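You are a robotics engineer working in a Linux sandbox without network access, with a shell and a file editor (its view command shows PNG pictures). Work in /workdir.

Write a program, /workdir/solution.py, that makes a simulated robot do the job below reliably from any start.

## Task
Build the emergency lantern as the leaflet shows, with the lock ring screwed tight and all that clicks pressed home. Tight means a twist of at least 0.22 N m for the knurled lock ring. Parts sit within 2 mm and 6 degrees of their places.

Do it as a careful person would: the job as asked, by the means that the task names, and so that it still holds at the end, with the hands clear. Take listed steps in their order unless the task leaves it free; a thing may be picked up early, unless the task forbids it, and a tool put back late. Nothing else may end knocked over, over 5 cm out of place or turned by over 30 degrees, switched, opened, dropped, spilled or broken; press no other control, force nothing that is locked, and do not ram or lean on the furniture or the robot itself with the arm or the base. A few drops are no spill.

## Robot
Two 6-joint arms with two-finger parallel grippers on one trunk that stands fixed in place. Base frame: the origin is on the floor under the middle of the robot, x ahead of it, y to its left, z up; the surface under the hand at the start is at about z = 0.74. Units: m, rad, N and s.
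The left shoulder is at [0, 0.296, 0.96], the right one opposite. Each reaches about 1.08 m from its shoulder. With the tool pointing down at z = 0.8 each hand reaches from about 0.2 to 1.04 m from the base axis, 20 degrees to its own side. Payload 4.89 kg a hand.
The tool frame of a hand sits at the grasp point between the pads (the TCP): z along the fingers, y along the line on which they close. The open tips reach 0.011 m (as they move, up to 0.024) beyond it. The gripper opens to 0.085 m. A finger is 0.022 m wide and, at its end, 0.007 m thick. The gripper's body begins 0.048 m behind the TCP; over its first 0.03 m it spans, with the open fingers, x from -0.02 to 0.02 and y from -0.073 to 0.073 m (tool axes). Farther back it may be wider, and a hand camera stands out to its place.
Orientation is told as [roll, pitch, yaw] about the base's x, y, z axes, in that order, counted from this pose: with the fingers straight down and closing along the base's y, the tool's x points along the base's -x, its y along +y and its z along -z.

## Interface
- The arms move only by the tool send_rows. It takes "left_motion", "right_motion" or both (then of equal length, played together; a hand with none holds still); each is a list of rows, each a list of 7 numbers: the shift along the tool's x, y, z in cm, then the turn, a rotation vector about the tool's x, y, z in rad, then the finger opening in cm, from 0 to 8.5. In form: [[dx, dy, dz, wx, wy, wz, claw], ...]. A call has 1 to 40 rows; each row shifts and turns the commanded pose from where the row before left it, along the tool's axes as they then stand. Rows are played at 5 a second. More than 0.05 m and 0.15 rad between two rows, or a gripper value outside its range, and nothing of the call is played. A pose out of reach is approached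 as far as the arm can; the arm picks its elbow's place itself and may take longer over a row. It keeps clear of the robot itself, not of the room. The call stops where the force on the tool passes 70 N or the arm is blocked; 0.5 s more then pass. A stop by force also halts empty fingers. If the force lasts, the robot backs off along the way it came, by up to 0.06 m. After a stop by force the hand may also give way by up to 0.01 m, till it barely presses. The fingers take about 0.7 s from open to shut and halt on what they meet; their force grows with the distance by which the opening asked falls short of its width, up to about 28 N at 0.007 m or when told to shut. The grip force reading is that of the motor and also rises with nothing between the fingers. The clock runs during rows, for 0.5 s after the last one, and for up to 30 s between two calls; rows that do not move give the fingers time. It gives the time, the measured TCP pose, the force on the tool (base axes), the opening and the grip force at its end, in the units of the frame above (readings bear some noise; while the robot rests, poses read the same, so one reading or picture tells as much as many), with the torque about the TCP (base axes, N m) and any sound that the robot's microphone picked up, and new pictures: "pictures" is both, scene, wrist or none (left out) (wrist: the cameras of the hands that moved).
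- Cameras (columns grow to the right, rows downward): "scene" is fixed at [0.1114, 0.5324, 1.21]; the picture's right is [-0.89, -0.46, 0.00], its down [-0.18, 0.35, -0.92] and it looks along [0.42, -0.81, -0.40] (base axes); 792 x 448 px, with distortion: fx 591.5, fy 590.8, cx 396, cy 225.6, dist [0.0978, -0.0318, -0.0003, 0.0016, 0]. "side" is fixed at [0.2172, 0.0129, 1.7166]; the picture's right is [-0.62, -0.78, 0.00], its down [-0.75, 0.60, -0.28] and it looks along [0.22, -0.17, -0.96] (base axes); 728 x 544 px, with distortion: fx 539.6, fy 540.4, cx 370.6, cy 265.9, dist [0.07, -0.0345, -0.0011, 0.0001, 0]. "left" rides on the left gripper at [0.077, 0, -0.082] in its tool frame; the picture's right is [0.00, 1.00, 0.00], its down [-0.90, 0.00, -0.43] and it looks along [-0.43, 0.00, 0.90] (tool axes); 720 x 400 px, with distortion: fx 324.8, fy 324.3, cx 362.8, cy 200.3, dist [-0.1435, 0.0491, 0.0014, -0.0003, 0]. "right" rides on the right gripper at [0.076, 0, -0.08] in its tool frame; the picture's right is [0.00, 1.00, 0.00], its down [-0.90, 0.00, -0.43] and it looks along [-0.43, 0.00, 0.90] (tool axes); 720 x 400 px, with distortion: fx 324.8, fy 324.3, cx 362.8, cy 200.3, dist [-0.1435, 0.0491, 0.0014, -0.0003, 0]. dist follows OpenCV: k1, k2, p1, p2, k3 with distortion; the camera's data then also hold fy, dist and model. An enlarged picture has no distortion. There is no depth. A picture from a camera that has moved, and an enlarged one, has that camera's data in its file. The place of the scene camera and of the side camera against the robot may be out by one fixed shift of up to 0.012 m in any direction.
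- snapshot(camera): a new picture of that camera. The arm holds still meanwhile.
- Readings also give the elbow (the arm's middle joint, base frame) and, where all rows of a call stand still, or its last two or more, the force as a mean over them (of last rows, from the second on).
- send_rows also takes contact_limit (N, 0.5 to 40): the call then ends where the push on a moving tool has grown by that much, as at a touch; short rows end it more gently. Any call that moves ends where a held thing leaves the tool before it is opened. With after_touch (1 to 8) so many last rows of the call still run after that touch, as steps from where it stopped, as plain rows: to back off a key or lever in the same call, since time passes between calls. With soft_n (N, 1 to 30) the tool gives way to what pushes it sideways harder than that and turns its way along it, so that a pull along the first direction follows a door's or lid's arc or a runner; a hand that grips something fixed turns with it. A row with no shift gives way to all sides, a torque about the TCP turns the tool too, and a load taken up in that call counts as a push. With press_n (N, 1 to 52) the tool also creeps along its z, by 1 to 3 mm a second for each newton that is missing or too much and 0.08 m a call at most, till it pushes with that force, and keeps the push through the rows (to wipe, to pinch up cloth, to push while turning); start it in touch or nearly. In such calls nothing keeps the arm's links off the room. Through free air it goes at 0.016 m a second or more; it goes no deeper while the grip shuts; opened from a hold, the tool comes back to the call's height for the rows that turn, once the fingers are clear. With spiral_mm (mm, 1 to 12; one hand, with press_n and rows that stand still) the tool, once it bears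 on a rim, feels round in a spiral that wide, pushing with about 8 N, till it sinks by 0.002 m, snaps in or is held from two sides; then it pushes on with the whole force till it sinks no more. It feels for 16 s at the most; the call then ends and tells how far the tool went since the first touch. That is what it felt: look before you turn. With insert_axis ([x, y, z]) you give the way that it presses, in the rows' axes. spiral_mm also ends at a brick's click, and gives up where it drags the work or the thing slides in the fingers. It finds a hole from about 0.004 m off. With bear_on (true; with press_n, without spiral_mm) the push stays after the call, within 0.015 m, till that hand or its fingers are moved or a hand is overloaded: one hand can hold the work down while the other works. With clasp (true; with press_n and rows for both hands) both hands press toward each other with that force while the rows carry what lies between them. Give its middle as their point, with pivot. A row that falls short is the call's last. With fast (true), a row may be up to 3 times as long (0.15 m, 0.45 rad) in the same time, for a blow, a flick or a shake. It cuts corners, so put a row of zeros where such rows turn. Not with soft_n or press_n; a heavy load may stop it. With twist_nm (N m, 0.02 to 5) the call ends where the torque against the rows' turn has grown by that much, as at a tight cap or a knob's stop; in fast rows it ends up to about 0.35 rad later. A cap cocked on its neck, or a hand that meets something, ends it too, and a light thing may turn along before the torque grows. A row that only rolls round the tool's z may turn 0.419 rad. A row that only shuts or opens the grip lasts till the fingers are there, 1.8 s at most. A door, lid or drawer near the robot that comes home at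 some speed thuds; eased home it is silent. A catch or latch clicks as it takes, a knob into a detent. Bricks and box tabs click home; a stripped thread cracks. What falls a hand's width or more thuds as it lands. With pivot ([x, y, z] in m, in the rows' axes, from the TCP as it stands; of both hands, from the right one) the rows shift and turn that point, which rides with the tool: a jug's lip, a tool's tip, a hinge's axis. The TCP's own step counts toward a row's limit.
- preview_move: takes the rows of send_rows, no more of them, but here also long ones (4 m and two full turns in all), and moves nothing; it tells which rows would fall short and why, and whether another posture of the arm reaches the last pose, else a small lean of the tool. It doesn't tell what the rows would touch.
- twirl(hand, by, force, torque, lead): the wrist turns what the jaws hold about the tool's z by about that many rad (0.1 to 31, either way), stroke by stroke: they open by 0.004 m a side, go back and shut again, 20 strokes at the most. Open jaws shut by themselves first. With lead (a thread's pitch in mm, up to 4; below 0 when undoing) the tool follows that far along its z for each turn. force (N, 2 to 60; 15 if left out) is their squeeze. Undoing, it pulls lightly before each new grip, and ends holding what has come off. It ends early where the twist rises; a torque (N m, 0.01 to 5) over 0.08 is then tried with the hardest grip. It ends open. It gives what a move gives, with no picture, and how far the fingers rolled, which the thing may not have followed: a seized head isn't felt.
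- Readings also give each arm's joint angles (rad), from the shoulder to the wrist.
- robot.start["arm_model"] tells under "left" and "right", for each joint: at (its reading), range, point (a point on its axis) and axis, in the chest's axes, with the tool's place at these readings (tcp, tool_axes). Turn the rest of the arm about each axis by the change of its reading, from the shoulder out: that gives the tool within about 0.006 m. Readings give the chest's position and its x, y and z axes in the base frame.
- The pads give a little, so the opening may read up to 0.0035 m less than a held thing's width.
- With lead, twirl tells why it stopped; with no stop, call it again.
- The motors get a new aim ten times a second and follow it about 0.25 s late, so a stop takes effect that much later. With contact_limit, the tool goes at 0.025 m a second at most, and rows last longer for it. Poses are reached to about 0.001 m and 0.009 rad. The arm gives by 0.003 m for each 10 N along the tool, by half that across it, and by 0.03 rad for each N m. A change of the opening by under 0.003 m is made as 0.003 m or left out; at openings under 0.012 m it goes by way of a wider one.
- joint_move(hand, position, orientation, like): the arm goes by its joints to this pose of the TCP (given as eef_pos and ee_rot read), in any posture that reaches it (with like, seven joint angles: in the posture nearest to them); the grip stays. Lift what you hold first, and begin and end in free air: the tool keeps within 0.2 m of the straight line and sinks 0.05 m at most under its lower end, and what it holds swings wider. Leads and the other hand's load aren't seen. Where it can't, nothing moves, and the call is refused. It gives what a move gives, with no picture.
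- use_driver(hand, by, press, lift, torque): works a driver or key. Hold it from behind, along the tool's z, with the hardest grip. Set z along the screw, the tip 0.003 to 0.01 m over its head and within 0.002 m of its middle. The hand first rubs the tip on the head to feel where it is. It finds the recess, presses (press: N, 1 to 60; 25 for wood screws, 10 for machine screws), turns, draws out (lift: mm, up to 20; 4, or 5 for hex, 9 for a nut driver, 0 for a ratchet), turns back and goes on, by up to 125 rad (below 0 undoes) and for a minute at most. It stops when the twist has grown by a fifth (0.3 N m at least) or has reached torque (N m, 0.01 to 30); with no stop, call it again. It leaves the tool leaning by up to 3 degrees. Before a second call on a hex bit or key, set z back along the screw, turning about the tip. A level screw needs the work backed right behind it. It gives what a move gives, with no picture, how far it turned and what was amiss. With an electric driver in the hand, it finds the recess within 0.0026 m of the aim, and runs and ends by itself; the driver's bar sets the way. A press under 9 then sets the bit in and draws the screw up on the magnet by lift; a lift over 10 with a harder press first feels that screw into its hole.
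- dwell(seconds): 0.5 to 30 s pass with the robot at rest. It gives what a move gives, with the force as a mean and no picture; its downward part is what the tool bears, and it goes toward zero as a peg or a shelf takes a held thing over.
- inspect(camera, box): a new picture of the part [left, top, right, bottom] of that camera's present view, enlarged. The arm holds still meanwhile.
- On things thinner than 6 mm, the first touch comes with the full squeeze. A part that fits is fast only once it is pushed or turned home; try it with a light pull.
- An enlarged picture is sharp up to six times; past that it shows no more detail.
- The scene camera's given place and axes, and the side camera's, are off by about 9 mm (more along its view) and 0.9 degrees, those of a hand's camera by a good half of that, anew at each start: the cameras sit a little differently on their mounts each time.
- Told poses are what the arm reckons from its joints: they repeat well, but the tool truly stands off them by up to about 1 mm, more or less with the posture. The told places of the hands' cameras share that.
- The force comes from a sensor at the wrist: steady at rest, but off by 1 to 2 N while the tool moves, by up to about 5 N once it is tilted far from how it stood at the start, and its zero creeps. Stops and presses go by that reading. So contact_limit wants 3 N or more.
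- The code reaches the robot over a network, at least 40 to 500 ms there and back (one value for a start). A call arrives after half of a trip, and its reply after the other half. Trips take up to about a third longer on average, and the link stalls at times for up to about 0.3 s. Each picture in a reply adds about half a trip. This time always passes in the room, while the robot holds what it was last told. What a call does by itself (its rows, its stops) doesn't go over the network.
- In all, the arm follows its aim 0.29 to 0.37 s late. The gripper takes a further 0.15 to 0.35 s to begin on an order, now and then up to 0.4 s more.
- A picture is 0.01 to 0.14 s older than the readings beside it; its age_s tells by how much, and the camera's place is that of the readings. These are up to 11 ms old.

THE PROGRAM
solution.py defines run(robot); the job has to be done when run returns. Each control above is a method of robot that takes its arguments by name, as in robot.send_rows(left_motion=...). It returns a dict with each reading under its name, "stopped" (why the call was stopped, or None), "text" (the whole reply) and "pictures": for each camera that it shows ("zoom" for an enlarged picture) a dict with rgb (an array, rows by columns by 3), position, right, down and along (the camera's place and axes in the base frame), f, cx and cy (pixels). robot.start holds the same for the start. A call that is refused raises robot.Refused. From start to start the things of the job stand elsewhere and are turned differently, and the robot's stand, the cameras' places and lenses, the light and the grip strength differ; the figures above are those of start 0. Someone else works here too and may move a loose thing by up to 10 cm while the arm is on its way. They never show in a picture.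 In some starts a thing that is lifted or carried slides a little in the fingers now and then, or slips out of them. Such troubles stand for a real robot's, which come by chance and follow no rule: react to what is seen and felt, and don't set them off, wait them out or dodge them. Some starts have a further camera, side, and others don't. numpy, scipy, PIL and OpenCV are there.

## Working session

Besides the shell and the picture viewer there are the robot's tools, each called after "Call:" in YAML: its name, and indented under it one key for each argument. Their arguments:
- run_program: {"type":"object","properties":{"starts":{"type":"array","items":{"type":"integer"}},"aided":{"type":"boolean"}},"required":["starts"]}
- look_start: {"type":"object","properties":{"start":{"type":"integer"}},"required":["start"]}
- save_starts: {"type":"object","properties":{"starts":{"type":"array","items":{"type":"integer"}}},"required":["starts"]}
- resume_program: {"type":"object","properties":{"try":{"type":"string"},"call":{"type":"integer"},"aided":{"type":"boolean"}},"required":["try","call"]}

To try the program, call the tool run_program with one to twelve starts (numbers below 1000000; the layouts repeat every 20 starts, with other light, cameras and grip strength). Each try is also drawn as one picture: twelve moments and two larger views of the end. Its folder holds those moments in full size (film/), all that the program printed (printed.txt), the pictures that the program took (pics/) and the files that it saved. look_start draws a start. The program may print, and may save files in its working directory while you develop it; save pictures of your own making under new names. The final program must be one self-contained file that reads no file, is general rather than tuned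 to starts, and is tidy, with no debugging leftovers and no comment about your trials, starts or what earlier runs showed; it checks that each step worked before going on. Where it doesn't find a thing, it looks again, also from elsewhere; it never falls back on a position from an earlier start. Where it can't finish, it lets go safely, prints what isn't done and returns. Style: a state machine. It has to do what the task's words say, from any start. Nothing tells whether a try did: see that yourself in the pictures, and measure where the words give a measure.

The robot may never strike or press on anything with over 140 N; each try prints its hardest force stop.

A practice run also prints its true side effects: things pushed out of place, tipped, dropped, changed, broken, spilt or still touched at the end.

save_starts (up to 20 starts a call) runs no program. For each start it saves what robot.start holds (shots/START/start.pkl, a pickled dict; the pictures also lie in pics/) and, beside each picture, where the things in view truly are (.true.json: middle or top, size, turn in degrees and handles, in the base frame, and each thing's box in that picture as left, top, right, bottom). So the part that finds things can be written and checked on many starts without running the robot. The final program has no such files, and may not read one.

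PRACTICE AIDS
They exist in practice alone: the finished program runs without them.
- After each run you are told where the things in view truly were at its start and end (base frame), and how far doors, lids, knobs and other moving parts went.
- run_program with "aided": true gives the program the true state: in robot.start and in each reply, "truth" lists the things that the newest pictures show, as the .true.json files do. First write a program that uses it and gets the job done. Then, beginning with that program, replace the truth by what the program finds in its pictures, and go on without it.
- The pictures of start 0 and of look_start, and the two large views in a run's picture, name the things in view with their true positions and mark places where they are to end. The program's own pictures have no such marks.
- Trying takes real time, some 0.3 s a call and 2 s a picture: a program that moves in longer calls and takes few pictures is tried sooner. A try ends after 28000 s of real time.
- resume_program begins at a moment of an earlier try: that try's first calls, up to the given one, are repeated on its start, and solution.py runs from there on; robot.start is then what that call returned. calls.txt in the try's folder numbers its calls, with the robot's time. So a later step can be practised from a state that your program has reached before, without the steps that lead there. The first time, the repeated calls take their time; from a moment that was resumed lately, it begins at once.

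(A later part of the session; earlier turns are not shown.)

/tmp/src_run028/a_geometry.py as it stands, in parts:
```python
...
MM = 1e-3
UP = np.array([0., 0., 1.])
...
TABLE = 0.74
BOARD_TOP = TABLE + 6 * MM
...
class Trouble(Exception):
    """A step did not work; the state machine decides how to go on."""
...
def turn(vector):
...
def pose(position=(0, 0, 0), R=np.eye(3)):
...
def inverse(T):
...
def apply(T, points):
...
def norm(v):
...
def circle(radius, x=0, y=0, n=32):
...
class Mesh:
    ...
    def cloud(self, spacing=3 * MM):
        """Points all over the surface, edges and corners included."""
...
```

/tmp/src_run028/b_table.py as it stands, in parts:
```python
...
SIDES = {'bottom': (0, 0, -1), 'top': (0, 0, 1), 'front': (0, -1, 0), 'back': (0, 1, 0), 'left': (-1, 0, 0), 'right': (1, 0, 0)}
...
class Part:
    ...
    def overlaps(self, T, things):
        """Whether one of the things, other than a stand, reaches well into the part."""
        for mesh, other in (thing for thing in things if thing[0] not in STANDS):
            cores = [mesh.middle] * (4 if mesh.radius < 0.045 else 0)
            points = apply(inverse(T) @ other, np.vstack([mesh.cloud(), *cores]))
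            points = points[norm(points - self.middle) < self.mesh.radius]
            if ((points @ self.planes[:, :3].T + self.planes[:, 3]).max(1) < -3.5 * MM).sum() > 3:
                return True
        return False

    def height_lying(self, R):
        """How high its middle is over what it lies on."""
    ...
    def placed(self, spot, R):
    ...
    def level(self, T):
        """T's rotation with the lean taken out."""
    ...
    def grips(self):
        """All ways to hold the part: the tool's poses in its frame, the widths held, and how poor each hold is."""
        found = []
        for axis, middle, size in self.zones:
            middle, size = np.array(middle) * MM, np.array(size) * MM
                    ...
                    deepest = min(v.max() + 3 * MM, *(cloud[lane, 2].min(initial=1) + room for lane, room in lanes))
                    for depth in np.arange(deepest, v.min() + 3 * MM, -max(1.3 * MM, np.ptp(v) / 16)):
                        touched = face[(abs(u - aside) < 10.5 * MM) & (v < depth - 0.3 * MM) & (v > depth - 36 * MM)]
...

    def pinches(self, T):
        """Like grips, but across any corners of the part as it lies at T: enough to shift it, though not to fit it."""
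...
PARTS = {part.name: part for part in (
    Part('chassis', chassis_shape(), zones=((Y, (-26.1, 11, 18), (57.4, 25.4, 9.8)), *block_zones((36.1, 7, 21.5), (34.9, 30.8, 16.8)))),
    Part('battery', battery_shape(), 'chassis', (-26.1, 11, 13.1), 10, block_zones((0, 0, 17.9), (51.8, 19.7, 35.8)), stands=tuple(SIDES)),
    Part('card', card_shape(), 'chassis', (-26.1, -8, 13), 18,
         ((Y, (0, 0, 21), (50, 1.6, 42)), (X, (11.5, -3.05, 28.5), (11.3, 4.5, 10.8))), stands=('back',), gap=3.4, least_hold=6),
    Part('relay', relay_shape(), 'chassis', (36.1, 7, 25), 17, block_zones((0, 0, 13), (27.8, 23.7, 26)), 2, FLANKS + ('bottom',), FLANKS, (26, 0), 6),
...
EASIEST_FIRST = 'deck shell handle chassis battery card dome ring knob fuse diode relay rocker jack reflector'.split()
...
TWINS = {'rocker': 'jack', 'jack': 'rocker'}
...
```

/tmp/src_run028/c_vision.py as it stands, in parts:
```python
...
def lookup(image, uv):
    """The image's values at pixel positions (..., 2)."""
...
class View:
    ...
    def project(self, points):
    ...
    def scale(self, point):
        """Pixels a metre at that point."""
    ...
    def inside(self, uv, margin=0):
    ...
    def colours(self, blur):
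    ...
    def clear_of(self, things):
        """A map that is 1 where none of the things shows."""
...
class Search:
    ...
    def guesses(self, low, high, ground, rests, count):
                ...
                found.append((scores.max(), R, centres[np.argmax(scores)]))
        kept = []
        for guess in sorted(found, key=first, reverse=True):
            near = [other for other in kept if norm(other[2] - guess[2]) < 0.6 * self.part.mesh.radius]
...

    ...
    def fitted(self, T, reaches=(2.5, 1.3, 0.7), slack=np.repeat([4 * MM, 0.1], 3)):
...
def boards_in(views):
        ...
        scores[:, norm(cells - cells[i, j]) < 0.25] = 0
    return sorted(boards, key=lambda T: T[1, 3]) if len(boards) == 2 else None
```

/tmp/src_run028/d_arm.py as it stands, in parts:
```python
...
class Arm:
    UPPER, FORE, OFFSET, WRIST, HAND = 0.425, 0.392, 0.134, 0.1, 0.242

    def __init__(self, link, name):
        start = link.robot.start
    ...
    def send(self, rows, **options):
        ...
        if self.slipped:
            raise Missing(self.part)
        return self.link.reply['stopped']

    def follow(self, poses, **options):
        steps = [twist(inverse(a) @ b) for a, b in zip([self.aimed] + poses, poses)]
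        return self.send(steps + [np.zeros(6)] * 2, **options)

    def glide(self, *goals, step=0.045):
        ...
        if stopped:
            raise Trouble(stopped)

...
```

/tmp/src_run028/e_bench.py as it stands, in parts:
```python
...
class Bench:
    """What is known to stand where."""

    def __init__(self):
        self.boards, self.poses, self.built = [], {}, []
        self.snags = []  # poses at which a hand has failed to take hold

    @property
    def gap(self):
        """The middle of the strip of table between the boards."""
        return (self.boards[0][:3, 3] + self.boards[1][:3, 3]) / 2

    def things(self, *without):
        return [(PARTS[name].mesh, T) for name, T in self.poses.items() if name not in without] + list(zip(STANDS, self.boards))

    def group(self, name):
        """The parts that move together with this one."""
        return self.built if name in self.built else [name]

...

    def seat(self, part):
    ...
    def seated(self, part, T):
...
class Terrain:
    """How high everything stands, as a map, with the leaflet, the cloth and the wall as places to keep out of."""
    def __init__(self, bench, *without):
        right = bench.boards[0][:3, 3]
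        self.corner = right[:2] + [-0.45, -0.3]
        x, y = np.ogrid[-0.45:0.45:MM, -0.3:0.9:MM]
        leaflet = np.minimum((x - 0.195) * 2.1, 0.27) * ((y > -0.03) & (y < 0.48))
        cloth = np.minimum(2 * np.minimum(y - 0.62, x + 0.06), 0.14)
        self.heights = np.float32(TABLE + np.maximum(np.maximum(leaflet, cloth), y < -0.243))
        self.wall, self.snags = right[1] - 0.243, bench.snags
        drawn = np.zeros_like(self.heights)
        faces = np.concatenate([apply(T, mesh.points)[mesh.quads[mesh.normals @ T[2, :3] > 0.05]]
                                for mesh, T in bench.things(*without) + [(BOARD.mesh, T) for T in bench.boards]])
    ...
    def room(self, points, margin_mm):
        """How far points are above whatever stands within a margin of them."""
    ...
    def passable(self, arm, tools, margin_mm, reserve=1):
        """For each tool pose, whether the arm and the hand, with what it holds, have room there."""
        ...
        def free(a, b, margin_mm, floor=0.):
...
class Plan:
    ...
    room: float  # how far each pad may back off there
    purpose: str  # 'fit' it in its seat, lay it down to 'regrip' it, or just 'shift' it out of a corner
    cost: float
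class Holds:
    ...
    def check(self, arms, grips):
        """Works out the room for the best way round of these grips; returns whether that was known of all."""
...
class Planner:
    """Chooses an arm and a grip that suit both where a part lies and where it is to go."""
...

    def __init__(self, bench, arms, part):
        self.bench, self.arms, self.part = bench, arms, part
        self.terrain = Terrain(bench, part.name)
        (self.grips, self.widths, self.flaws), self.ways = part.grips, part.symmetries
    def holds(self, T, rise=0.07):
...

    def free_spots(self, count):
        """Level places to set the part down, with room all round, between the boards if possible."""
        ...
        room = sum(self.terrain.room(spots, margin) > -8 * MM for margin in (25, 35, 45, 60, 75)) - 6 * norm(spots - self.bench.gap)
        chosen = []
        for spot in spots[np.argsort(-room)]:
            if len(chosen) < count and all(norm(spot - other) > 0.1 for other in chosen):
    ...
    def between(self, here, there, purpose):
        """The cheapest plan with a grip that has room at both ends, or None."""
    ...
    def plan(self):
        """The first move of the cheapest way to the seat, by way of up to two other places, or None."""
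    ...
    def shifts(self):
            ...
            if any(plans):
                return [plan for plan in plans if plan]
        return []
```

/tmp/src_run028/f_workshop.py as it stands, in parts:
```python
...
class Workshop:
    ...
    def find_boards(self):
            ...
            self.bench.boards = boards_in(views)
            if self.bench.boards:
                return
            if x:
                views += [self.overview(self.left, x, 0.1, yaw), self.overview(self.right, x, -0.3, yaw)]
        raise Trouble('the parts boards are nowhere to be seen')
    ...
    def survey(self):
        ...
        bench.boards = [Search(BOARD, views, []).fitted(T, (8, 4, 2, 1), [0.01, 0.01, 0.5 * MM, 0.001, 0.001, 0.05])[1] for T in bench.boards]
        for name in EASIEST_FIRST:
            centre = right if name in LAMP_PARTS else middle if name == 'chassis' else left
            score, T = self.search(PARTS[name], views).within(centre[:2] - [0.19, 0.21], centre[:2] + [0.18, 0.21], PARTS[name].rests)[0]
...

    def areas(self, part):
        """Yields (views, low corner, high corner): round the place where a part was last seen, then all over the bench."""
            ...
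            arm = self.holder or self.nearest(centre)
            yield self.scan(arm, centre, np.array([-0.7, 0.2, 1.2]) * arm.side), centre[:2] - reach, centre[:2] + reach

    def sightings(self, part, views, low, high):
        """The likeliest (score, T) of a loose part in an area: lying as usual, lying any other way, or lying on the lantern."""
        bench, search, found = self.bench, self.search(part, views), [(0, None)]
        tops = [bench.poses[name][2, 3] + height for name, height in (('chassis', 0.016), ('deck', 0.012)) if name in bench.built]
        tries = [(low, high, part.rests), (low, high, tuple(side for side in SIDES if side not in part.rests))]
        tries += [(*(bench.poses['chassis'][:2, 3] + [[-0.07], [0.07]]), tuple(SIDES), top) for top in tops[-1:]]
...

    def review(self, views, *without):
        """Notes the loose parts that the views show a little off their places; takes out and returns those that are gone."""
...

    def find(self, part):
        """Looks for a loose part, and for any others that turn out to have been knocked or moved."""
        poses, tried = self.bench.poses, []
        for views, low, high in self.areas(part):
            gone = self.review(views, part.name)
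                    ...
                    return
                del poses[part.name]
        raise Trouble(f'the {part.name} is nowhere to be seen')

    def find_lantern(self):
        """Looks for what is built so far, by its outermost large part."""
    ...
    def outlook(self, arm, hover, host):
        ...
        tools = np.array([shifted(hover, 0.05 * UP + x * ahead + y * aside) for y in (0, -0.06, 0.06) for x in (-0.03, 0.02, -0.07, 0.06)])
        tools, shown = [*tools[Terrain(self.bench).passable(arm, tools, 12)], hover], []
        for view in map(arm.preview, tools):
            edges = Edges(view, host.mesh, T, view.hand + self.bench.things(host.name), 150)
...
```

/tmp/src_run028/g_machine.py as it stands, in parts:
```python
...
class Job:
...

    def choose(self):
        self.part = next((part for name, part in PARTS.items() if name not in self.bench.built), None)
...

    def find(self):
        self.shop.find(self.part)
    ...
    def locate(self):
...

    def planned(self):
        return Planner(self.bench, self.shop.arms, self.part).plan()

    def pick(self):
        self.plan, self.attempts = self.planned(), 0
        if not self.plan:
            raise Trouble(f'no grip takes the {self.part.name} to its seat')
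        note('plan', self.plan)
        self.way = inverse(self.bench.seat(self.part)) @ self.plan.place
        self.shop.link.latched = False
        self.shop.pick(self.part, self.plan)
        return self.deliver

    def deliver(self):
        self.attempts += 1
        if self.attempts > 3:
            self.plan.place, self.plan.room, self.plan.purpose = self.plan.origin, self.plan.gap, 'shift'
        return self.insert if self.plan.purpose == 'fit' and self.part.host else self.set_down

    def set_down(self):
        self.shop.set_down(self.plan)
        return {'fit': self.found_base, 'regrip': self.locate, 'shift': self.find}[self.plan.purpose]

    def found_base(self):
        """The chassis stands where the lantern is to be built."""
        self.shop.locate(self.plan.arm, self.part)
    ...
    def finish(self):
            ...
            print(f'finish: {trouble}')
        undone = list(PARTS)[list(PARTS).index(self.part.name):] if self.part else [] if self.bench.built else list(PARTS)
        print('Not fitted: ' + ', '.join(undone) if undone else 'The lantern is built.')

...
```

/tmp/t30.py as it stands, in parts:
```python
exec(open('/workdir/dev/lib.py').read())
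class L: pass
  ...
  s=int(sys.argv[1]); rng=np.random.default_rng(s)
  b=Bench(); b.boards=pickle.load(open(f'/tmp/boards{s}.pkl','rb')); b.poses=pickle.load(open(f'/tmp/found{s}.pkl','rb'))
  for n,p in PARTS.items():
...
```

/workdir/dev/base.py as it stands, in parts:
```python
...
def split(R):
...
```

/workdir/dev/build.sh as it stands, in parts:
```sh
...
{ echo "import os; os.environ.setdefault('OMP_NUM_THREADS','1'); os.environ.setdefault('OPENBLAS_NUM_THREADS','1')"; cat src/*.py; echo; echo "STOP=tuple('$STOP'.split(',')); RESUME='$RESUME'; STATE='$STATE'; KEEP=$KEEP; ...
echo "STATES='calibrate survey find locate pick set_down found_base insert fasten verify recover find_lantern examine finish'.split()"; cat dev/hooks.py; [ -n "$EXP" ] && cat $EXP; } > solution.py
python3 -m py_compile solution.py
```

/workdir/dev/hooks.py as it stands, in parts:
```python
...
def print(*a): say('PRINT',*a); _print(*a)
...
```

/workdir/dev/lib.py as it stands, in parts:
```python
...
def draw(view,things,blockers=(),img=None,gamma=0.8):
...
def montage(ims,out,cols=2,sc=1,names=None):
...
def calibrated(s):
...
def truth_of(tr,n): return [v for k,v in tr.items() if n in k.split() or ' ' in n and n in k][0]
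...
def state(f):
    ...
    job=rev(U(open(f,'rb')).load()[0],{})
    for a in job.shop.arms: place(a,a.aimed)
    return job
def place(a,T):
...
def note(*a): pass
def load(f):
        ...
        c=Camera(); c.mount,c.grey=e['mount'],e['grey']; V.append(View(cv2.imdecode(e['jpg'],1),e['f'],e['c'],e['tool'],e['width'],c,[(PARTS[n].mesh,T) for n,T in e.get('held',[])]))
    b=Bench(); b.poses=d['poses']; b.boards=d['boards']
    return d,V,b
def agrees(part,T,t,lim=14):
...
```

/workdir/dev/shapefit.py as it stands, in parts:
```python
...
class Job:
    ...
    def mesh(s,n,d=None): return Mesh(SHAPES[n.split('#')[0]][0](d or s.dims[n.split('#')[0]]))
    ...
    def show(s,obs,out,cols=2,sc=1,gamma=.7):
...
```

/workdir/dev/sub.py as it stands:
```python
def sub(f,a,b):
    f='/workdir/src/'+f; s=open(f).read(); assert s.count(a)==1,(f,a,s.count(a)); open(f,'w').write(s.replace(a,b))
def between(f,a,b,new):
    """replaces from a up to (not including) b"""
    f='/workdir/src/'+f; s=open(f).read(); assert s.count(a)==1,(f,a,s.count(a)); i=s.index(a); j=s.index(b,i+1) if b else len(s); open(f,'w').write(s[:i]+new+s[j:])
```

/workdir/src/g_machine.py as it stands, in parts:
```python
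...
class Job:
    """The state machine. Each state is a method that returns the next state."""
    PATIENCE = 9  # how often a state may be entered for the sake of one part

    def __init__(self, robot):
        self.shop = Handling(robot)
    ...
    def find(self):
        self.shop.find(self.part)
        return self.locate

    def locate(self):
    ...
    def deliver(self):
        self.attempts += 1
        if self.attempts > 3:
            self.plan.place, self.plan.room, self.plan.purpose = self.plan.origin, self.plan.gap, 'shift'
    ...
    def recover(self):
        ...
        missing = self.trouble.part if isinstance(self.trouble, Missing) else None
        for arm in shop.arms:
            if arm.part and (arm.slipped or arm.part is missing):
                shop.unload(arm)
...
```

```bash
cd /workdir; cat > /tmp/ed1.py <<'E'
exec(open('/workdir/dev/sub.py').read())
sub('b_table.py',"-max(1.3 * MM, np.ptp(v) / 16)):","-max(1.3 * MM, min(np.ptp(v) / 16, width))):")
sub('e_bench.py',"""        self.boards, self.poses, self.built = [], {}, []
""","""        self.boards, self.leaflet, self.poses, self.built = [], None, {}, []
""")
between('e_bench.py',"        right = bench.boards[0][:3, 3]\n","        drawn = np.zeros_like","""        right = bench.boards[0][:3, 3]
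        self.corner = right[:2] + [-0.45, -0.3]
        x, y = (np.float32(along) for along in np.ogrid[-0.45:0.45:MM, -0.3:0.9:MM])
        foot, facing = np.float32([bench.leaflet[:3, 3] - right, bench.leaflet[:3, 0]])
        leaflet = np.minimum(((x - foot[0]) * facing[0] + (y - foot[1]) * facing[1]) * 2.1, 0.27) * ((y > -0.13) & (y < 0.48))
        cloth = np.minimum(4 * np.minimum(y - 0.605, x), 0.15)
        self.heights = np.float32(TABLE + np.maximum(np.maximum(leaflet, cloth), y < -0.243))
        self.wall, self.snags = right[1] - 0.243, bench.snags
""")
sub('e_bench.py',"""        return (spare > 0.04 + 0.11 * reserve) & (self.room(links, 40).min(-1) > 0.04 + 0.01 * reserve) \\
""","""        room = np.minimum(self.room(links, 40), self.room(links, 70) + 0.015 + 8 * (0.075 - arm.THICKNESS)) - arm.THICKNESS
        return (spare > 0.04 + 0.11 * reserve) & (room.min(-1) > 0.006 * reserve) \\
""")
sub('d_arm.py',"""0.134, 0.1, 0.242
""","""0.134, 0.1, 0.242
    THICKNESS = np.array([75, 70, 75, 60, 60, 55, 48, 42]) * MM  # how far the arm stands out round each of the points along its links
""")
sub('d_arm.py',"            raise Trouble(stopped)","            raise Blocked(stopped)")
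sub('c_vision.py',"""if len(boards) == 2 else None
""","""if len(boards) == 2 else None


def leaflet_in(views, gap):
    \"\"\"The pose of the dark line along which the leaflet stands on the table; the nearest that it may be, if that does not show.\"\"\"
    poses = np.array([pose(gap + [x, 0, 0], turn(yaw * UP)) for x in np.arange(0.16, 0.23, MM) for yaw in np.arange(-0.24, 0.25, 0.016)])
    lines = np.array([[[x, y, 0] for y in np.linspace(-0.16, 0.1, 24)] for x in (-4 * MM, 0, 5 * MM)])
    points, sums = np.array([apply(T, lines) for T in poses]), np.zeros((2, len(poses)))
    for view in views:
        uv = view.project(points)
        (before, on, beyond), seen = lookup(view.colours(1).max(2), uv).swapaxes(0, 1), lookup(view.clear_of(view.hand), uv[:, 1])
        sums += [(seen * np.clip(np.minimum(before, beyond) - on, -0.3, 0.3)).sum(1), seen.sum(1)]
    darkness = sums[0] / (sums[1] + 12)
    return poses[np.argmax(darkness)] if darkness.max() > 0.08 else pose(gap + [0.165, 0, 0])
""")
sub('f_workshop.py',"""            if self.bench.boards:
                return
""","""            if self.bench.boards:
                self.bench.leaflet = leaflet_in([], self.bench.gap)
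                return
""")
sub('f_workshop.py',"""        for name in EASIEST_FIRST:
""","""        bench.leaflet = leaflet_in(views, bench.gap)
        note('leaflet', f'{(bench.leaflet[0, 3] - bench.gap[0]) / MM:.0f} {np.degrees(bench.leaflet[1, 0]):.0f}')
        for name in EASIEST_FIRST:
""")
sub('f_workshop.py',"    def areas(self, part):","    def areas(self, part, yaw=0):")
sub('f_workshop.py',"np.array([-0.7, 0.2, 1.2]) * arm.side)","np.array([-0.7, 0.2, 1.2]) * arm.side + yaw)")
between('f_workshop.py','        """The likeliest (score, T) of a loose part in an area',"        tries = [(low","""        \"\"\"The likeliest (score, T) of a loose part in an area: in its seat, lying as usual or any other way, or on the lantern.\"\"\"
        bench, search = self.bench, self.search(part, views)
        found = [search.fitted(bench.seat(part), (4, 2, 1)) if part.host in bench.built else (0, None)]
        tops = [bench.poses[name][2, 3] + height for name, height in (('chassis', 0.016), ('shell', 0.052), ('deck', 0.012)) if name in bench.built]
""")
between('f_workshop.py',"        kept = []\n        for score, T in found:","    def review","""        kept, bare = [], Terrain(bench, *bench.poses)
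        for score, T in found:
            if score > 0.3 * self.SEEN and bare.room(apply(T, part.middle), 0) > -0.02 \\
                    and all(norm(apply(T - other, part.middle)) > 0.6 * part.mesh.radius for _, other in kept):
                kept.append((score, T))
        return kept

""")
sub('f_workshop.py','''    def find(self, part):
        """Looks for a loose part, and for any others that turn out to have been knocked or moved."""
        poses, tried = self.bench.poses, []
        for views, low, high in self.areas(part):''','''    def find(self, part, yaw):
        """Looks for a loose part, and for any others that turn out to have been knocked or moved; returns whether it is found."""
        poses, tried = self.bench.poses, []
        for views, low, high in self.areas(part, yaw):''')
sub('f_workshop.py',"""                    return
                del poses[part.name]
        raise Trouble(f'the {part.name} is nowhere to be seen')
""","""                    return True
                del poses[part.name]
        return False
""")
sub('f_workshop.py',"""        tools, shown = [*tools[Terrain(self.bench).passable(arm, tools, 12)], hover], []
""","""        if arm.part.name in TWINS:
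            # A panel waits in front of the open shell: if it fell in, the fingers could not get it out.
            tools = tools[(tools - hover)[:, :3, 3] @ T[:3, :3] @ SIDES['front'] > 0.015]
        tools, shown = [*tools[Terrain(self.bench).passable(arm, tools, 12)], hover], []
""")
sub('g_machine.py',"""        self.shop.find(self.part)
        return self.locate
""","""        if any(self.shop.find(self.part, yaw) for yaw in (0, 0.45, -0.45)):
            return self.locate
        print(f'The {self.part.name} is nowhere to be seen.')
        return self.finish
""")
sub('g_machine.py',"""self.part)
        return self.pick

    def planned""","""self.part)
        if self.plan and self.part.host and self.bench.seated(self.part, self.bench.poses[self.part.name]):
            self.bench.built.append(self.part.name)
            return self.fasten
        return self.pick

    def planned""")
sub('g_machine.py',"""        for arm in shop.arms:
            if arm.part and (arm.slipped""","""        if shop.holder and isinstance(self.trouble, Blocked):
            bench.snags.append(self.plan.place @ self.plan.grip)
            self.attempts = self.ATTEMPTS
        for arm in shop.arms:
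            if arm.part and (arm.slipped""")
sub('g_machine.py',"        if self.attempts > 3:","        if self.attempts > self.ATTEMPTS:")
sub('g_machine.py',"""for the sake of one part
""","""for the sake of one part
    ATTEMPTS = 3  # how often a part in the hand is brought to its place before it is put back and taken anew
""")
E
python3 /tmp/ed1.py; grep -n -A12 "^class Trouble" src/a_geometry.py; sed -n 1,30p src/a_geometry.py
```

```text
26:class Trouble(Exception):
27-    """A step did not work; the state machine decides how to go on."""
28-
29-
30-class Missing(Trouble):
31-    """A part is not where it was thought to be."""
32-
33-    def __init__(self, part):
34-        super().__init__(f'the {part.name} is not where it was')
35-        self.part = part
36-
37-
38-def first(entry):
"""Builds the emergency lantern of the leaflet.

The hand cameras are calibrated on the finger pads, the parts are found by fitting their
shapes to the pictures, and each part is taken with a grip that also suits its seat.
Lengths are metres, except in the shape and grip tables, which are millimetres.
"""
import re
from collections import Counter
from dataclasses import dataclass
from functools import cached_property, lru_cache
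from itertools import product

import cv2
import numpy as np
from scipy.spatial import ConvexHull
from scipy.spatial.transform import Rotation

MM = 1e-3
UP = np.array([0., 0., 1.])
TOOL_DOWN = np.diag([-1., 1., -1.])
TABLE = 0.74
BOARD_TOP = TABLE + 6 * MM
WIDE_OPEN = 85 * MM


class Trouble(Exception):
    """A step did not work; the state machine decides how to go on."""


class Missing(Trouble):
```

```bash
cd /workdir; cat > /tmp/ed2.py <<'E'
exec(open('/workdir/dev/sub.py').read())
sub('a_geometry.py',"class Missing(Trouble):",'''class Blocked(Trouble):
    """An arm has met something on a way that was thought free."""


class Missing(Trouble):''')
sub('e_bench.py',"""        room = np.minimum(self.room(links, 40), self.room(links, 70) + 0.015 + 8 * (0.075 - arm.THICKNESS)) - arm.THICKNESS
        return (spare > 0.04 + 0.11 * reserve) & (room.min(-1) > 0.006 * reserve) \\
""","""        room = np.minimum((self.room(links, 40) - arm.THICKNESS).min(-1), self.room(links[..., :3, :], 70).min(-1) - 0.06)
        return (spare > 0.04 + 0.11 * reserve) & (room > 0.006 * reserve) \\
""")
E
python3 /tmp/ed2.py
python3 - <<'E'
import re
s=open('/workdir/dev/lib.py').read()
s=s.replace("    for a in job.shop.arms: place(a,a.aimed)","    job.bench.snags=getattr(job.bench,'snags',[]); job.bench.leaflet=getattr(job.bench,'leaflet',pose(job.bench.gap+[.18,0,0]))\n    for a in job.shop.arms: place(a,a.aimed)")
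s=s.replace("b.boards=d['boards']\n","b.boards=d['boards']; b.leaflet=pose(b.gap+[.18,0,0]); b.built=d.get('built',[])\n")
open('/workdir/dev/lib.py','w').write(s)
for f in('/tmp/t11.py','/tmp/t30.py'):
    s=open(f).read(); s=s.replace("b.poses=pickle.load(open(f'/tmp/found{s}.pkl','rb'))","b.poses=pickle.load(open(f'/tmp/found{s}.pkl','rb')); b.leaflet=leaflet_in(calibrated(s)[0][8:],b.gap)"); open(f,'w').write(s)
E
cat > /tmp/t66.py <<'E'
exec(open('/workdir/dev/lib.py').read())
class L: pass
link=L(); link.robot=L(); link.robot.start=link.reply=pickle.load(open('/workdir/shots/0/start.pkl','rb'))
arms=[Arm(link,n) for n in('left','right')]
for s in map(int,sys.argv[1:]):
    b=Bench(); b.boards=pickle.load(open(f'/tmp/boards{s}.pkl','rb')); b.poses=pickle.load(open(f'/tmp/found{s}.pkl','rb')); row=[]; t0=time.time()
    b.leaflet=leaflet_in(calibrated(s)[0][8:],b.gap)
    for n,p in PARTS.items():
        goal=b.seat(p); pl=Planner(b,arms,p).plan()
        if not pl: row.append(n+':NONE')
        elif pl.purpose!='fit' or pl.cost>4.5 or n=='card' and s<103:
            T=b.poses[n]@pl.grip
            row.append(f"{n[:4]}:{pl.arm.name[0]}{dict(fit='',regrip='*',shift='#')[pl.purpose]}{pl.cost:.1f} t{np.degrees(np.arccos(-T[2,2].clip(-1,1))):.0f}/{np.degrees(np.arccos(-(pl.place@pl.grip)[2,2].clip(-1,1))):.0f};")
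        b.poses[n]=goal; b.built.append(n)
    print(s,f'{(b.leaflet[0,3]-b.gap[0])*1000:.0f}/{np.degrees(b.leaflet[1,0]):.0f}',*row,f'{time.time()-t0:.0f}s',flush=True)
E
(timeout 550 python3 /tmp/t66.py $(seq 100 109) > /tmp/a.txt 2>&1 &) ; timeout 550 python3 /tmp/t66.py $(seq 110 119) > /tmp/b.txt 2>&1; sleep 15; cat /tmp/a.txt /tmp/b.txt | cut -c1-250
```

```text
100 176/0 card:l1.3 t1/0; fuse:r*8.7 t15/15; 11s
101 184/-2 card:l1.3 t2/0; fuse:r*10.2 t44/45; 4s
102 187/-2 card:l1.6 t5/0; fuse:r*8.4 t24/30; 5s
103 177/2 rela:r*5.8 t3/15; diod:r*5.7 t12/30; fuse:r*6.9 t1/0; 10s
104 185/0 rela:r6.2 t49/60; fuse:r*7.7 t10/15; knob:r#3.1 t15/15; 7s
105 190/0 fuse:r*8.6 t25/30; 4s
106 178/4 fuse:r*7.6 t16/15; 4s
107 179/1 fuse:r*9.2 t28/30; 4s
108 171/-3 fuse:NONE 18s
109 196/0 fuse:r*6.9 t2/0; 4s
110 185/-1 fuse:r5.0 t46/45; 9s
111 186/0 rela:r*5.8 t10/0; jack:r*6.8 t26/60; fuse:r#3.0 t22/22; 11s
112 188/3 fuse:r#4.1 t23/22; 5s
113 193/0 fuse:r#4.5 t22/23; 7s
114 187/-2 rock:r*6.0 t45/45; 4s
115 190/-3 fuse:r*7.0 t2/0; 4s
116 199/-7 fuse:r*7.7 t15/15; 5s
117 191/0 fuse:r#7.2 t53/53; 8s
118 191/1 fuse:r4.7 t47/45; 4s
119 180/-3 3s
```

```bash
cd /workdir; cat > /tmp/t67.py <<'E'
exec(open('/tmp/t66.py').read().split('for s in')[0])
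np.set_printoptions(precision=3)
ims=[]
for s in (108,117,104,111):
    b=Bench(); b.boards=pickle.load(open(f'/tmp/boards{s}.pkl','rb')); b.poses=pickle.load(open(f'/tmp/found{s}.pkl','rb'))
    V=calibrated(s)[0]; b.leaflet=leaflet_in(V[8:],b.gap)
    n='knob' if s==104 else 'fuse'; p=PARTS[n]; T=b.poses[n]; print(s,apply(T,p.middle)-b.boards[0][:3,3],b.boards[0][:3,3],T[:3,:3].round(2).tolist())
    c=apply(T,p.middle); v=max(V[8:],key=lambda v:v.inside(v.project(c),60)*v.scale(c))
    ims.append(draw(v,[(p.mesh,T)]))
    for k,q in PARTS.items():
        if k==n: break
        b.poses[k]=b.seat(q); b.built.append(k)
    for th in (Arm.THICKNESS,):
        P=Planner(b,arms,p); h=P.holds(T); print('  grips',np.isfinite(h.bounds).sum())
        (P.grips,P.widths,P.flaws),P.ways=p.pinches(T),np.eye(4)[None]; h=P.holds(T); a,g=np.nonzero(np.isfinite(h.bounds)); print('  pinches',len(a)); h.check(a,g); print('  ok',np.isfinite(h.bounds).sum())
montage(ims,'/tmp/o.png',2,.9)
E
python3 /tmp/t67.py
```

```text
108 [ 0.072 -0.11   0.009] [ 0.655 -0.357  0.74 ] [[0.02, 0.34, -0.94], [0.02, -0.94, -0.34], [-1.0, -0.01, -0.03]]
  grips 0
  pinches 3
  ok 0
117 [ 0.077 -0.106  0.01 ] [ 0.655 -0.457  0.741] [[0.02, 0.51, -0.86], [0.03, -0.86, -0.51], [-1.0, -0.01, -0.03]]
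  grips 2
  pinches 68
  ok 3
104 [ 0.119 -0.11   0.012] [ 0.605 -0.456  0.741] [[-0.99, 0.15, 0.01], [-0.15, -0.99, 0.0], [0.01, 0.0, 1.0]]
  grips 25
  pinches 267
  ok 20
111 [-0.027 -0.138  0.003] [ 0.605 -0.407  0.74 ] [[0.03, -0.23, -0.97], [0.03, 0.97, -0.23], [1.0, -0.02, 0.04]]
  grips 0
  pinches 48
  ok 36
```

View /tmp/o.png

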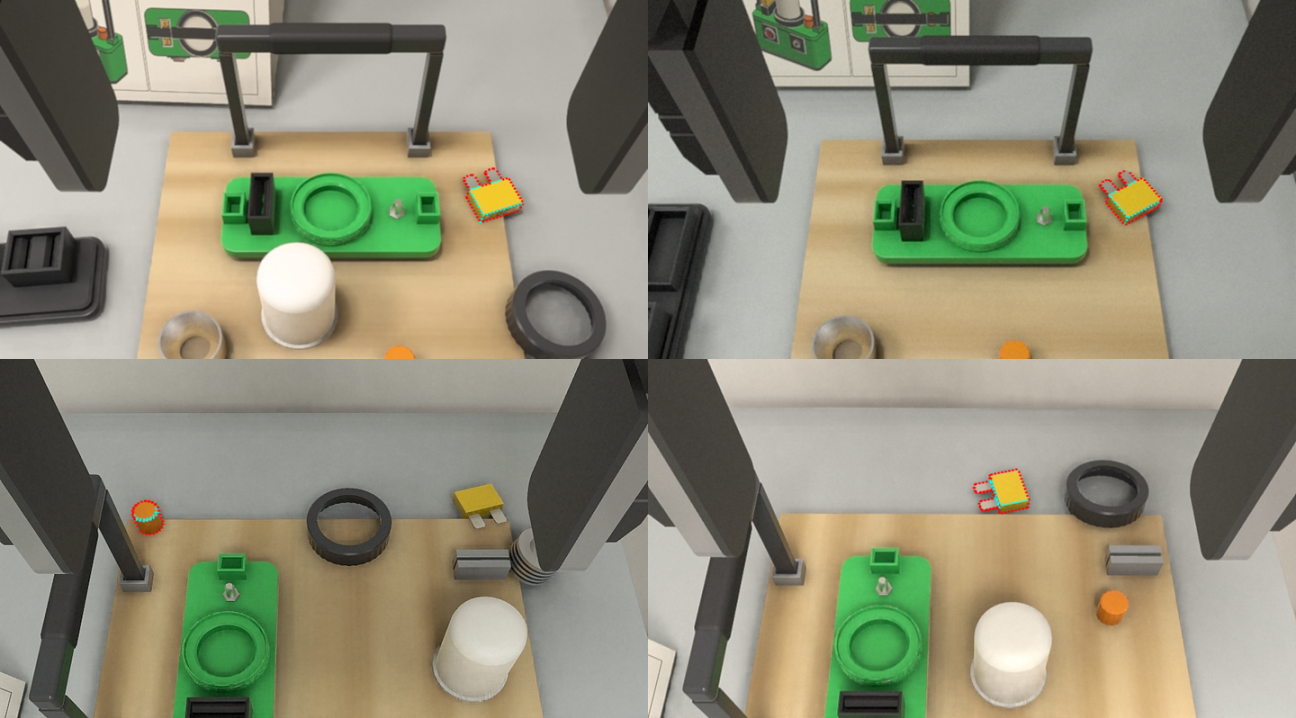

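```bash
cd /workdir; cat > /tmp/t68.py <<'E'
exec(open('/tmp/t66.py').read().split('for s in')[0])
def show(tag,b,p):
    t=time.time(); pl=Planner(b,arms,p).plan()
    print(' ',tag,pl and f"{pl.purpose} {pl.cost:.1f} w{pl.width*1000:.0f} gap{pl.gap*1000:.1f} t{np.degrees(np.arccos(-(pl.origin@pl.grip)[2,2])):.0f}/{np.degrees(np.arccos(-(pl.place@pl.grip)[2,2].clip(-1,1))):.0f}",f'{time.time()-t:.0f}s')
for s in (108,117,112,113):
    b=Bench(); b.boards=pickle.load(open(f'/tmp/boards{s}.pkl','rb')); b.poses=pickle.load(open(f'/tmp/found{s}.pkl','rb'))
    V=calibrated(s)[0]; L=b.leaflet=leaflet_in(V[8:],b.gap); p=PARTS['fuse']; print(s)
    for k,q in PARTS.items():
        if k=='fuse': break
        b.poses[k]=b.seat(q); b.built.append(k)
    show('as is',b,p)
    b.leaflet=pose(b.gap+[.3,0,0]); show('no leaflet',b,p); b.leaflet=L
    H=b.poses.pop('handle'); show('no handle',b,p); b.poses['handle']=H
    th=Arm.THICKNESS; Arm.THICKNESS=th*0+.044; show('thin',b,p); Arm.THICKNESS=th
E
python3 /tmp/t68.py
```

```text
108
  as is None 18s
  no leaflet None 17s
  no handle shift 2.3 w36 gap4.0 t23/23 4s
  thin None 13s
117
  as is shift 7.2 w36 gap2.5 t53/53 3s
  no leaflet shift 7.2 w36 gap2.5 t53/53 3s
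  no handle regrip 8.3 w34 gap4.0 t14/15 1s
  thin shift 7.2 w36 gap2.5 t53/53 3s
112
  as is shift 4.1 w40 gap4.0 t23/22 3s
  no leaflet shift 4.1 w40 gap4.0 t23/22 3s
  no handle fit 3.7 w29 gap7.0 t61/30 0s
  thin shift 4.1 w40 gap4.0 t23/22 3s
113
  as is shift 4.5 w44 gap2.5 t22/23 5s
  no leaflet shift 4.5 w44 gap2.5 t22/23 5s
  no handle shift 3.7 w36 gap4.0 t22/34 3s
  thin shift 4.5 w44 gap2.5 t22/23 5s
```

```bash
cd /workdir; cat > /tmp/ed3.py <<'E'
exec(open('/workdir/dev/sub.py').read())
sub('e_bench.py',"""or just 'shift' it out of a corner""","""'shift' it out of a corner, or 'clear' it away""")
sub('e_bench.py',"""    def __init__(self, bench, arms, part):
        self.bench, self.arms, self.part = bench, arms, part
        self.terrain = Terrain(bench, part.name)""","""    def __init__(self, bench, arms, part, *without):
        self.bench, self.arms, self.part = bench, arms, part
        self.terrain = Terrain(bench, part.name, *without)""")
between('e_bench.py',"    def free_spots(self, count):","        chosen = []\n        for spot in spots[np.argsort(-room)]",'''    def free_spots(self, count, footprint=None, shunned=()):
        """Level places to set the part down, with room all round: between the boards if possible, but far from shunned points."""
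        x, y = np.mgrid[-0.15:0.12:0.01, -0.33:0.33:0.01]
        spots = self.bench.gap + np.column_stack([x.ravel(), y.ravel(), 0 * x.ravel()])
        spots[:, 2] -= self.terrain.room(spots, 0)
        if footprint is None:
            footprint = np.vstack([circle(share * (self.part.mesh.radius + 5 * MM), n=24) for share in (0.35, 0.7, 1)])
        spots = spots[(abs(self.terrain.room(spots[:, None] + footprint @ np.eye(2, 3), 2)).max(1) < MM) & (spots[:, 2] < BOARD_TOP + MM)]
        room = sum(self.terrain.room(spots, margin) > -8 * MM for margin in (25, 35, 45, 60, 75)) - 6 * norm(spots - self.bench.gap)
        room += sum(20 * np.minimum(norm(spots - point), 0.2) for point in shunned)
''')
sub('e_bench.py',"""                return [plan for plan in plans if plan]
        return []
""","""                return [plan for plan in plans if plan]
        return []

    def aside(self, hemmed_in):
        \"\"\"A plan that sets the part down as it lies, out of the way of another part and of that one's seat, or None.\"\"\"
        part, T = self.part, self.bench.poses[self.part.name]
        here, R = self.holds(T), part.level(T)
        shunned = [where[:3, 3] for where in (self.bench.poses.get(hemmed_in.name, T), self.bench.seat(hemmed_in))]
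        spots = self.free_spots(8, (part.mesh.cloud(8 * MM) - part.middle) @ R[:2].T, shunned)
        return next(filter(None, (self.between(here, self.holds(part.placed(spot, R)), 'clear') for spot in spots)), None)
""")
between('g_machine.py',"    def choose(self):","    def find(self):",'''    @property
    def due(self):
        return next((part for name, part in PARTS.items() if name not in self.bench.built), None)

    def choose(self):
        self.part = self.due
        if self.part is None:
            return self.finish
        return self.locate if self.part.name in self.bench.poses else self.find

''')
sub('g_machine.py',"if self.plan and self.part.host and self.bench.seated(","if self.part.host and self.part is self.due and self.bench.seated(")
between('g_machine.py',"    def planned(self):","    def deliver(self):",'''    def planned(self):
        planner = Planner(self.bench, self.shop.arms, self.part)
        return planner.plan() if self.part is self.due else planner.aside(self.due)

    def pick(self):
        plan = self.planned()
        if not plan:
            return self.make_room
        note('plan', plan)
        self.plan, self.attempts, self.shop.link.latched = plan, 0, False
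        self.way = inverse(self.bench.seat(self.part)) @ plan.place if plan.purpose == 'fit' else None
        self.shop.pick(self.part, plan)
        return self.deliver

    def make_room(self):
        """No grip gets at the part that is due, so a neighbour that is in the way is to be set aside."""
        bench, arms, self.part = self.bench, self.shop.arms, self.due
        distances = {name: norm((T - bench.poses[self.part.name])[:3, 3]) for name, T in bench.poses.items() if name not in bench.built}
        for name in [name for name in sorted(distances, key=distances.get) if 0 < distances[name] < 0.18]:
            if Planner(bench, arms, PARTS[name]).aside(self.part) and Planner(bench, arms, self.part, name).plan():
                self.part = PARTS[name]
                return self.locate
        raise Trouble(f'no grip takes the {self.part.name} to its seat')

''')
sub('g_machine.py',"""'shift': self.find}[self.plan.purpose]
""","""'shift': self.find, 'clear': self.cleared}[self.plan.purpose]

    def cleared(self):
        self.shop.locate(self.plan.arm, self.part)
        return self.choose
""")
sub('g_machine.py',"""        undone = list(PARTS)[list(PARTS).index(self.part.name):] if self.part else [] if self.bench.built else list(PARTS)
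""","""        undone = [name for name, part in PARTS.items() if name not in self.bench.built or part is self.part]
""")
E
python3 /tmp/ed3.py; sed -i "s/STATES='calibrate survey find locate pick /STATES='calibrate survey find locate pick make_room cleared /" dev/build.sh
cat > /tmp/t69.py <<'E'
exec(open('/tmp/t66.py').read().split('for s in')[0])
np.set_printoptions(precision=3)
def txt(pl): return pl and f"{pl.arm.name} {pl.purpose} {pl.cost:.1f} w{pl.width*1000:.0f} gap{pl.gap*1000:.1f} t{np.degrees(np.arccos(-(pl.origin@pl.grip)[2,2].clip(-1,1))):.0f}/{np.degrees(np.arccos(-(pl.place@pl.grip)[2,2].clip(-1,1))):.0f} to {pl.place[:3,3]-b.gap}"
for s in (108,117,112,104):
    b=Bench(); b.boards=pickle.load(open(f'/tmp/boards{s}.pkl','rb')); b.poses=pickle.load(open(f'/tmp/found{s}.pkl','rb'))
    V=calibrated(s)[0]; L=b.leaflet=leaflet_in(V[8:],b.gap); p=PARTS['fuse']; print(s)
    if s==108:
        for k in list(PARTS)[1:]: print('   ',k,txt(Planner(b,arms,PARTS[k]).aside(PARTS['chassis'])))
    for k,q in PARTS.items():
        if k=='fuse': break
        b.poses[k]=b.seat(q); b.built.append(k)
    pl=Planner(b,arms,PARTS['handle']).aside(p); print(txt(pl)); b.poses['handle']=pl.place
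    print(txt(Planner(b,arms,p).plan())); b.poses['fuse']=b.seat(p)
    print(txt(Planner(b,arms,PARTS['knob']).plan())); b.poses['knob']=b.seat(PARTS['knob'])
    print(txt(Planner(b,arms,PARTS['handle']).plan()))
E
python3 /tmp/t69.py
```

```text
108
    battery right clear 0.1 w20 gap7.0 t0/0 to [-0.07   0.21   0.006]
    card right clear 0.3 w2 gap3.4 t2/0 to [-0.07   0.21   0.006]
    relay left clear 0.2 w28 gap7.0 t11/0 to [-0.14  -0.068  0.012]
    shell left clear 0.1 w58 gap7.0 t0/0 to [0.07  0.19  0.006]
    rocker right clear 0.3 w7 gap7.0 t1/0 to [-0.11   0.24   0.006]
    jack left clear 0.2 w31 gap7.0 t0/0 to [-0.07   0.21   0.006]
    deck right clear 0.9 w14 gap7.0 t0/0 to [ 0.06  -0.2    0.006]
    diode right clear 0.4 w34 gap7.0 t3/0 to [-0.12  -0.19   0.006]
    reflector right clear 0.4 w36 gap7.0 t1/0 to [-0.15 -0.06  0.  ]
    dome right clear 0.1 w43 gap7.0 t0/0 to [-0.15 -0.06  0.  ]
    ring right clear 2.2 w58 gap7.0 t23/30 to [-0.15 -0.06  0.  ]
    fuse None
    knob right clear 0.9 w18 gap7.0 t2/0 to [-0.07   0.21   0.006]
    handle right clear 0.3 w14 gap7.0 t0/0 to [-0.15 -0.06  0.  ]
right clear 0.3 w14 gap7.0 t0/0 to [0.08 0.   0.  ]
right shift 2.3 w36 gap4.0 t23/23 to [0.072 0.258 0.011]
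right fit 1.8 w18 gap7.0 t2/0 to [-0.028  0.01   0.076]
right fit 0.3 w14 gap7.0 t0/0 to [-0.07   0.01   0.073]
117
right clear 0.3 w14 gap7.0 t0/0 to [ 0.08 -0.   -0.  ]
right regrip 8.3 w34 gap4.0 t14/15 to [0.078 0.242 0.01 ]
right fit 2.2 w18 gap7.0 t28/30 to [-0.028  0.01   0.076]
right fit 0.3 w14 gap7.0 t0/0 to [-0.07   0.01   0.073]
112
right clear 0.7 w14 gap7.0 t15/15 to [ 0.08  0.   -0.  ]
right fit 3.7 w29 gap7.0 t61/30 to [-0.113  0.01   0.087]
right fit 1.8 w18 gap7.0 t1/0 to [-0.028  0.01   0.076]
right fit 0.4 w14 gap7.0 t15/15 to [-0.07   0.01   0.073]
104
right clear 0.3 w14 gap7.0 t0/0 to [ 0.08   0.    -0.001]
right regrip 7.7 w29 gap7.0 t10/15 to [-0.111 -0.14   0.011]
right fit 2.4 w18 gap7.0 t16/15 to [-0.028  0.01   0.076]
right fit 0.3 w14 gap7.0 t0/0 to [-0.07   0.01   0.073]
```

```bash
cd /workdir; cat > /tmp/ed4.py <<'E'
exec(open('/workdir/dev/sub.py').read())
sub('e_bench.py',"""        shunned = [where[:3, 3] for where in (self.bench.poses.get(hemmed_in.name, T), self.bench.seat(hemmed_in))]
""","""        shunned = self.bench.poses.get(hemmed_in.name, T)[:3, 3], self.bench.seat(hemmed_in)[:3, 3], self.bench.gap
""")
sub('e_bench.py',"out of the way of another part and of that one's seat, or None","out of the way of another part and of the work, or None")
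E
python3 /tmp/ed4.py; python3 /tmp/t69.py | grep -v "^    "
cat > /tmp/t70.py <<'E'
exec(open('/workdir/dev/lib.py').read())
for f in sorted(glob.glob('/workdir/runs/028_start6*/v*_find_*.pkl')):
    d,V,b=load(f); p=PARTS[d['name']]; s=f.split('/')[3][-2:]; n=int(f.split('/')[-1][1:5])
    if s=='66' and n>460 or s=='69' and n>250: continue
    w=object.__new__(Workshop); w.bench=b; b.poses.pop(p.name,None)
    out=[]
    for q in [p]+[q for q in PARTS.values() if q.host in b.built and q.name not in b.built and q is not p][:1]:
        if q.host in b.built: out.append(f'{q.name} {w.search(q,V).fitted(b.seat(q),(4,2,1))[0]:.2f}')
    t=truth_of(d['truth'],p.name)
    if s in('66','69') and n>200:
        c=b.poses['chassis'][:2,3]; t0=time.time()
        out.append([(round(sc,2),((apply(T,p.mesh.middle)-t['centre'])*1000).round()) for sc,T in w.sightings(p,V,c-.14,c+.14)]); out.append(time.time()-t0)
    print(s,n,*out,flush=True)
E
timeout 560 python3 /tmp/t70.py | cut -c1-250
```

```text
108
right clear 0.3 w14 gap7.0 t0/0 to [0.09  0.18  0.006]
right shift 2.3 w36 gap4.0 t23/23 to [ 0.002 -0.12   0.011]
right fit 1.8 w18 gap7.0 t2/0 to [-0.028  0.01   0.076]
right fit 0.3 w14 gap7.0 t0/0 to [-0.07   0.01   0.073]
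117
right clear 0.3 w14 gap7.0 t0/0 to [0.09  0.18  0.005]
right regrip 8.3 w34 gap4.0 t14/15 to [-0.008 -0.138  0.011]
right fit 2.2 w18 gap7.0 t28/30 to [-0.028  0.01   0.076]
right fit 0.3 w14 gap7.0 t0/0 to [-0.07   0.01   0.073]
112
right clear 1.9 w14 gap7.0 t30/30 to [0.09  0.18  0.007]
right fit 3.7 w29 gap7.0 t61/30 to [-0.113  0.01   0.087]
right fit 1.8 w18 gap7.0 t1/0 to [-0.028  0.01   0.076]
left fit 0.9 w14 gap7.0 t15/15 to [-0.07   0.01   0.073]
104
right clear 0.3 w14 gap7.0 t0/0 to [0.09  0.18  0.006]
right regrip 7.7 w29 gap7.0 t10/15 to [-0.111 -0.14   0.011]
right fit 2.4 w18 gap7.0 t16/15 to [-0.028  0.01   0.076]
right fit 0.3 w14 gap7.0 t0/0 to [-0.07   0.01   0.073]
60 119 card 0.15 relay 0.24
60 129 card 0.00 relay 0.21
60 167 card 0.18 relay 0.19
60 204 card 0.18 relay 0.31
60 316 shell 0.06
60 702 fuse 0.00 knob 0.00
60 732 fuse 0.00 knob 0.00
60 770 fuse 0.03 knob 0.03
60 847 knob 0.03 handle 0.02
61 61
61 443 dome 0.19 ring 0.05
61 496 ring 0.00 fuse 0.00
62 88 battery 0.06 card 0.04
62 88 battery 0.06
62 363 deck 0.14
62 652 fuse 0.02 knob 0.04
63 120 card 0.19 relay 0.18
63 160 card 0.00 relay 0.00
63 198 card 0.00 relay 0.00
63 368 rocker 0.04 jack 0.09
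63 847 handle 0.02
64 217 shell 0.02
64 226 shell 0.01
64 235 shell -0.05
64 244 shell 0.03
64 418 diode 0.05 reflector 0.18
64 493 diode 0.05 reflector 0.32
65 58
65 109 battery 0.00 card 0.00
65 178 card 0.12 relay 0.22
65 216 card 0.18 relay 0.17
65 392 jack 0.03 deck 0.17
65 541 reflector 0.32 dome 0.16
66 115 card 0.10 relay 0.23
66 180 relay 0.30 shell 0.02
66 389 deck 0.11 [(np.float64(0.43), array([ 1., -1., -1.]))] 18.730334997177124
66 398 deck 0.12 [(np.float64(0.35), array([-0., -1.,  0.]))] 13.582041025161743
66 414 deck 0.11 [] 8.065175533294678
66 423 deck 0.11 [] 4.559699296951294
66 433 deck 0.12 [] 7.217114448547363
66 442 deck -0.00 [(np.float64(0.16), array([ 51., -10., -13.]))] 8.489264965057373
66 451 deck 0.10 [(np.float64(0.33), array([ 0., -1.,  0.]))] 14.6318941116333
66 460 deck 0.09 [(np.float64(0.33), array([ 0., -1.,  0.]))] 14.473242044448853
67 61
67 84
67 178 card 0.16 relay 0.16
67 524 ring 0.00 fuse 0.00
68 90 battery 0.06 card 0.25
68 266 rocker 0.08 jack 0.15
68 656 fuse 0.02 knob 0.03
68 693 fuse 0.06 knob 0.04
69 241 rocker 0.07 jack 0.09 [] 26.539337635040283
69 250 rocker 0.07 jack 0.10 [] 22.36035466194153
```

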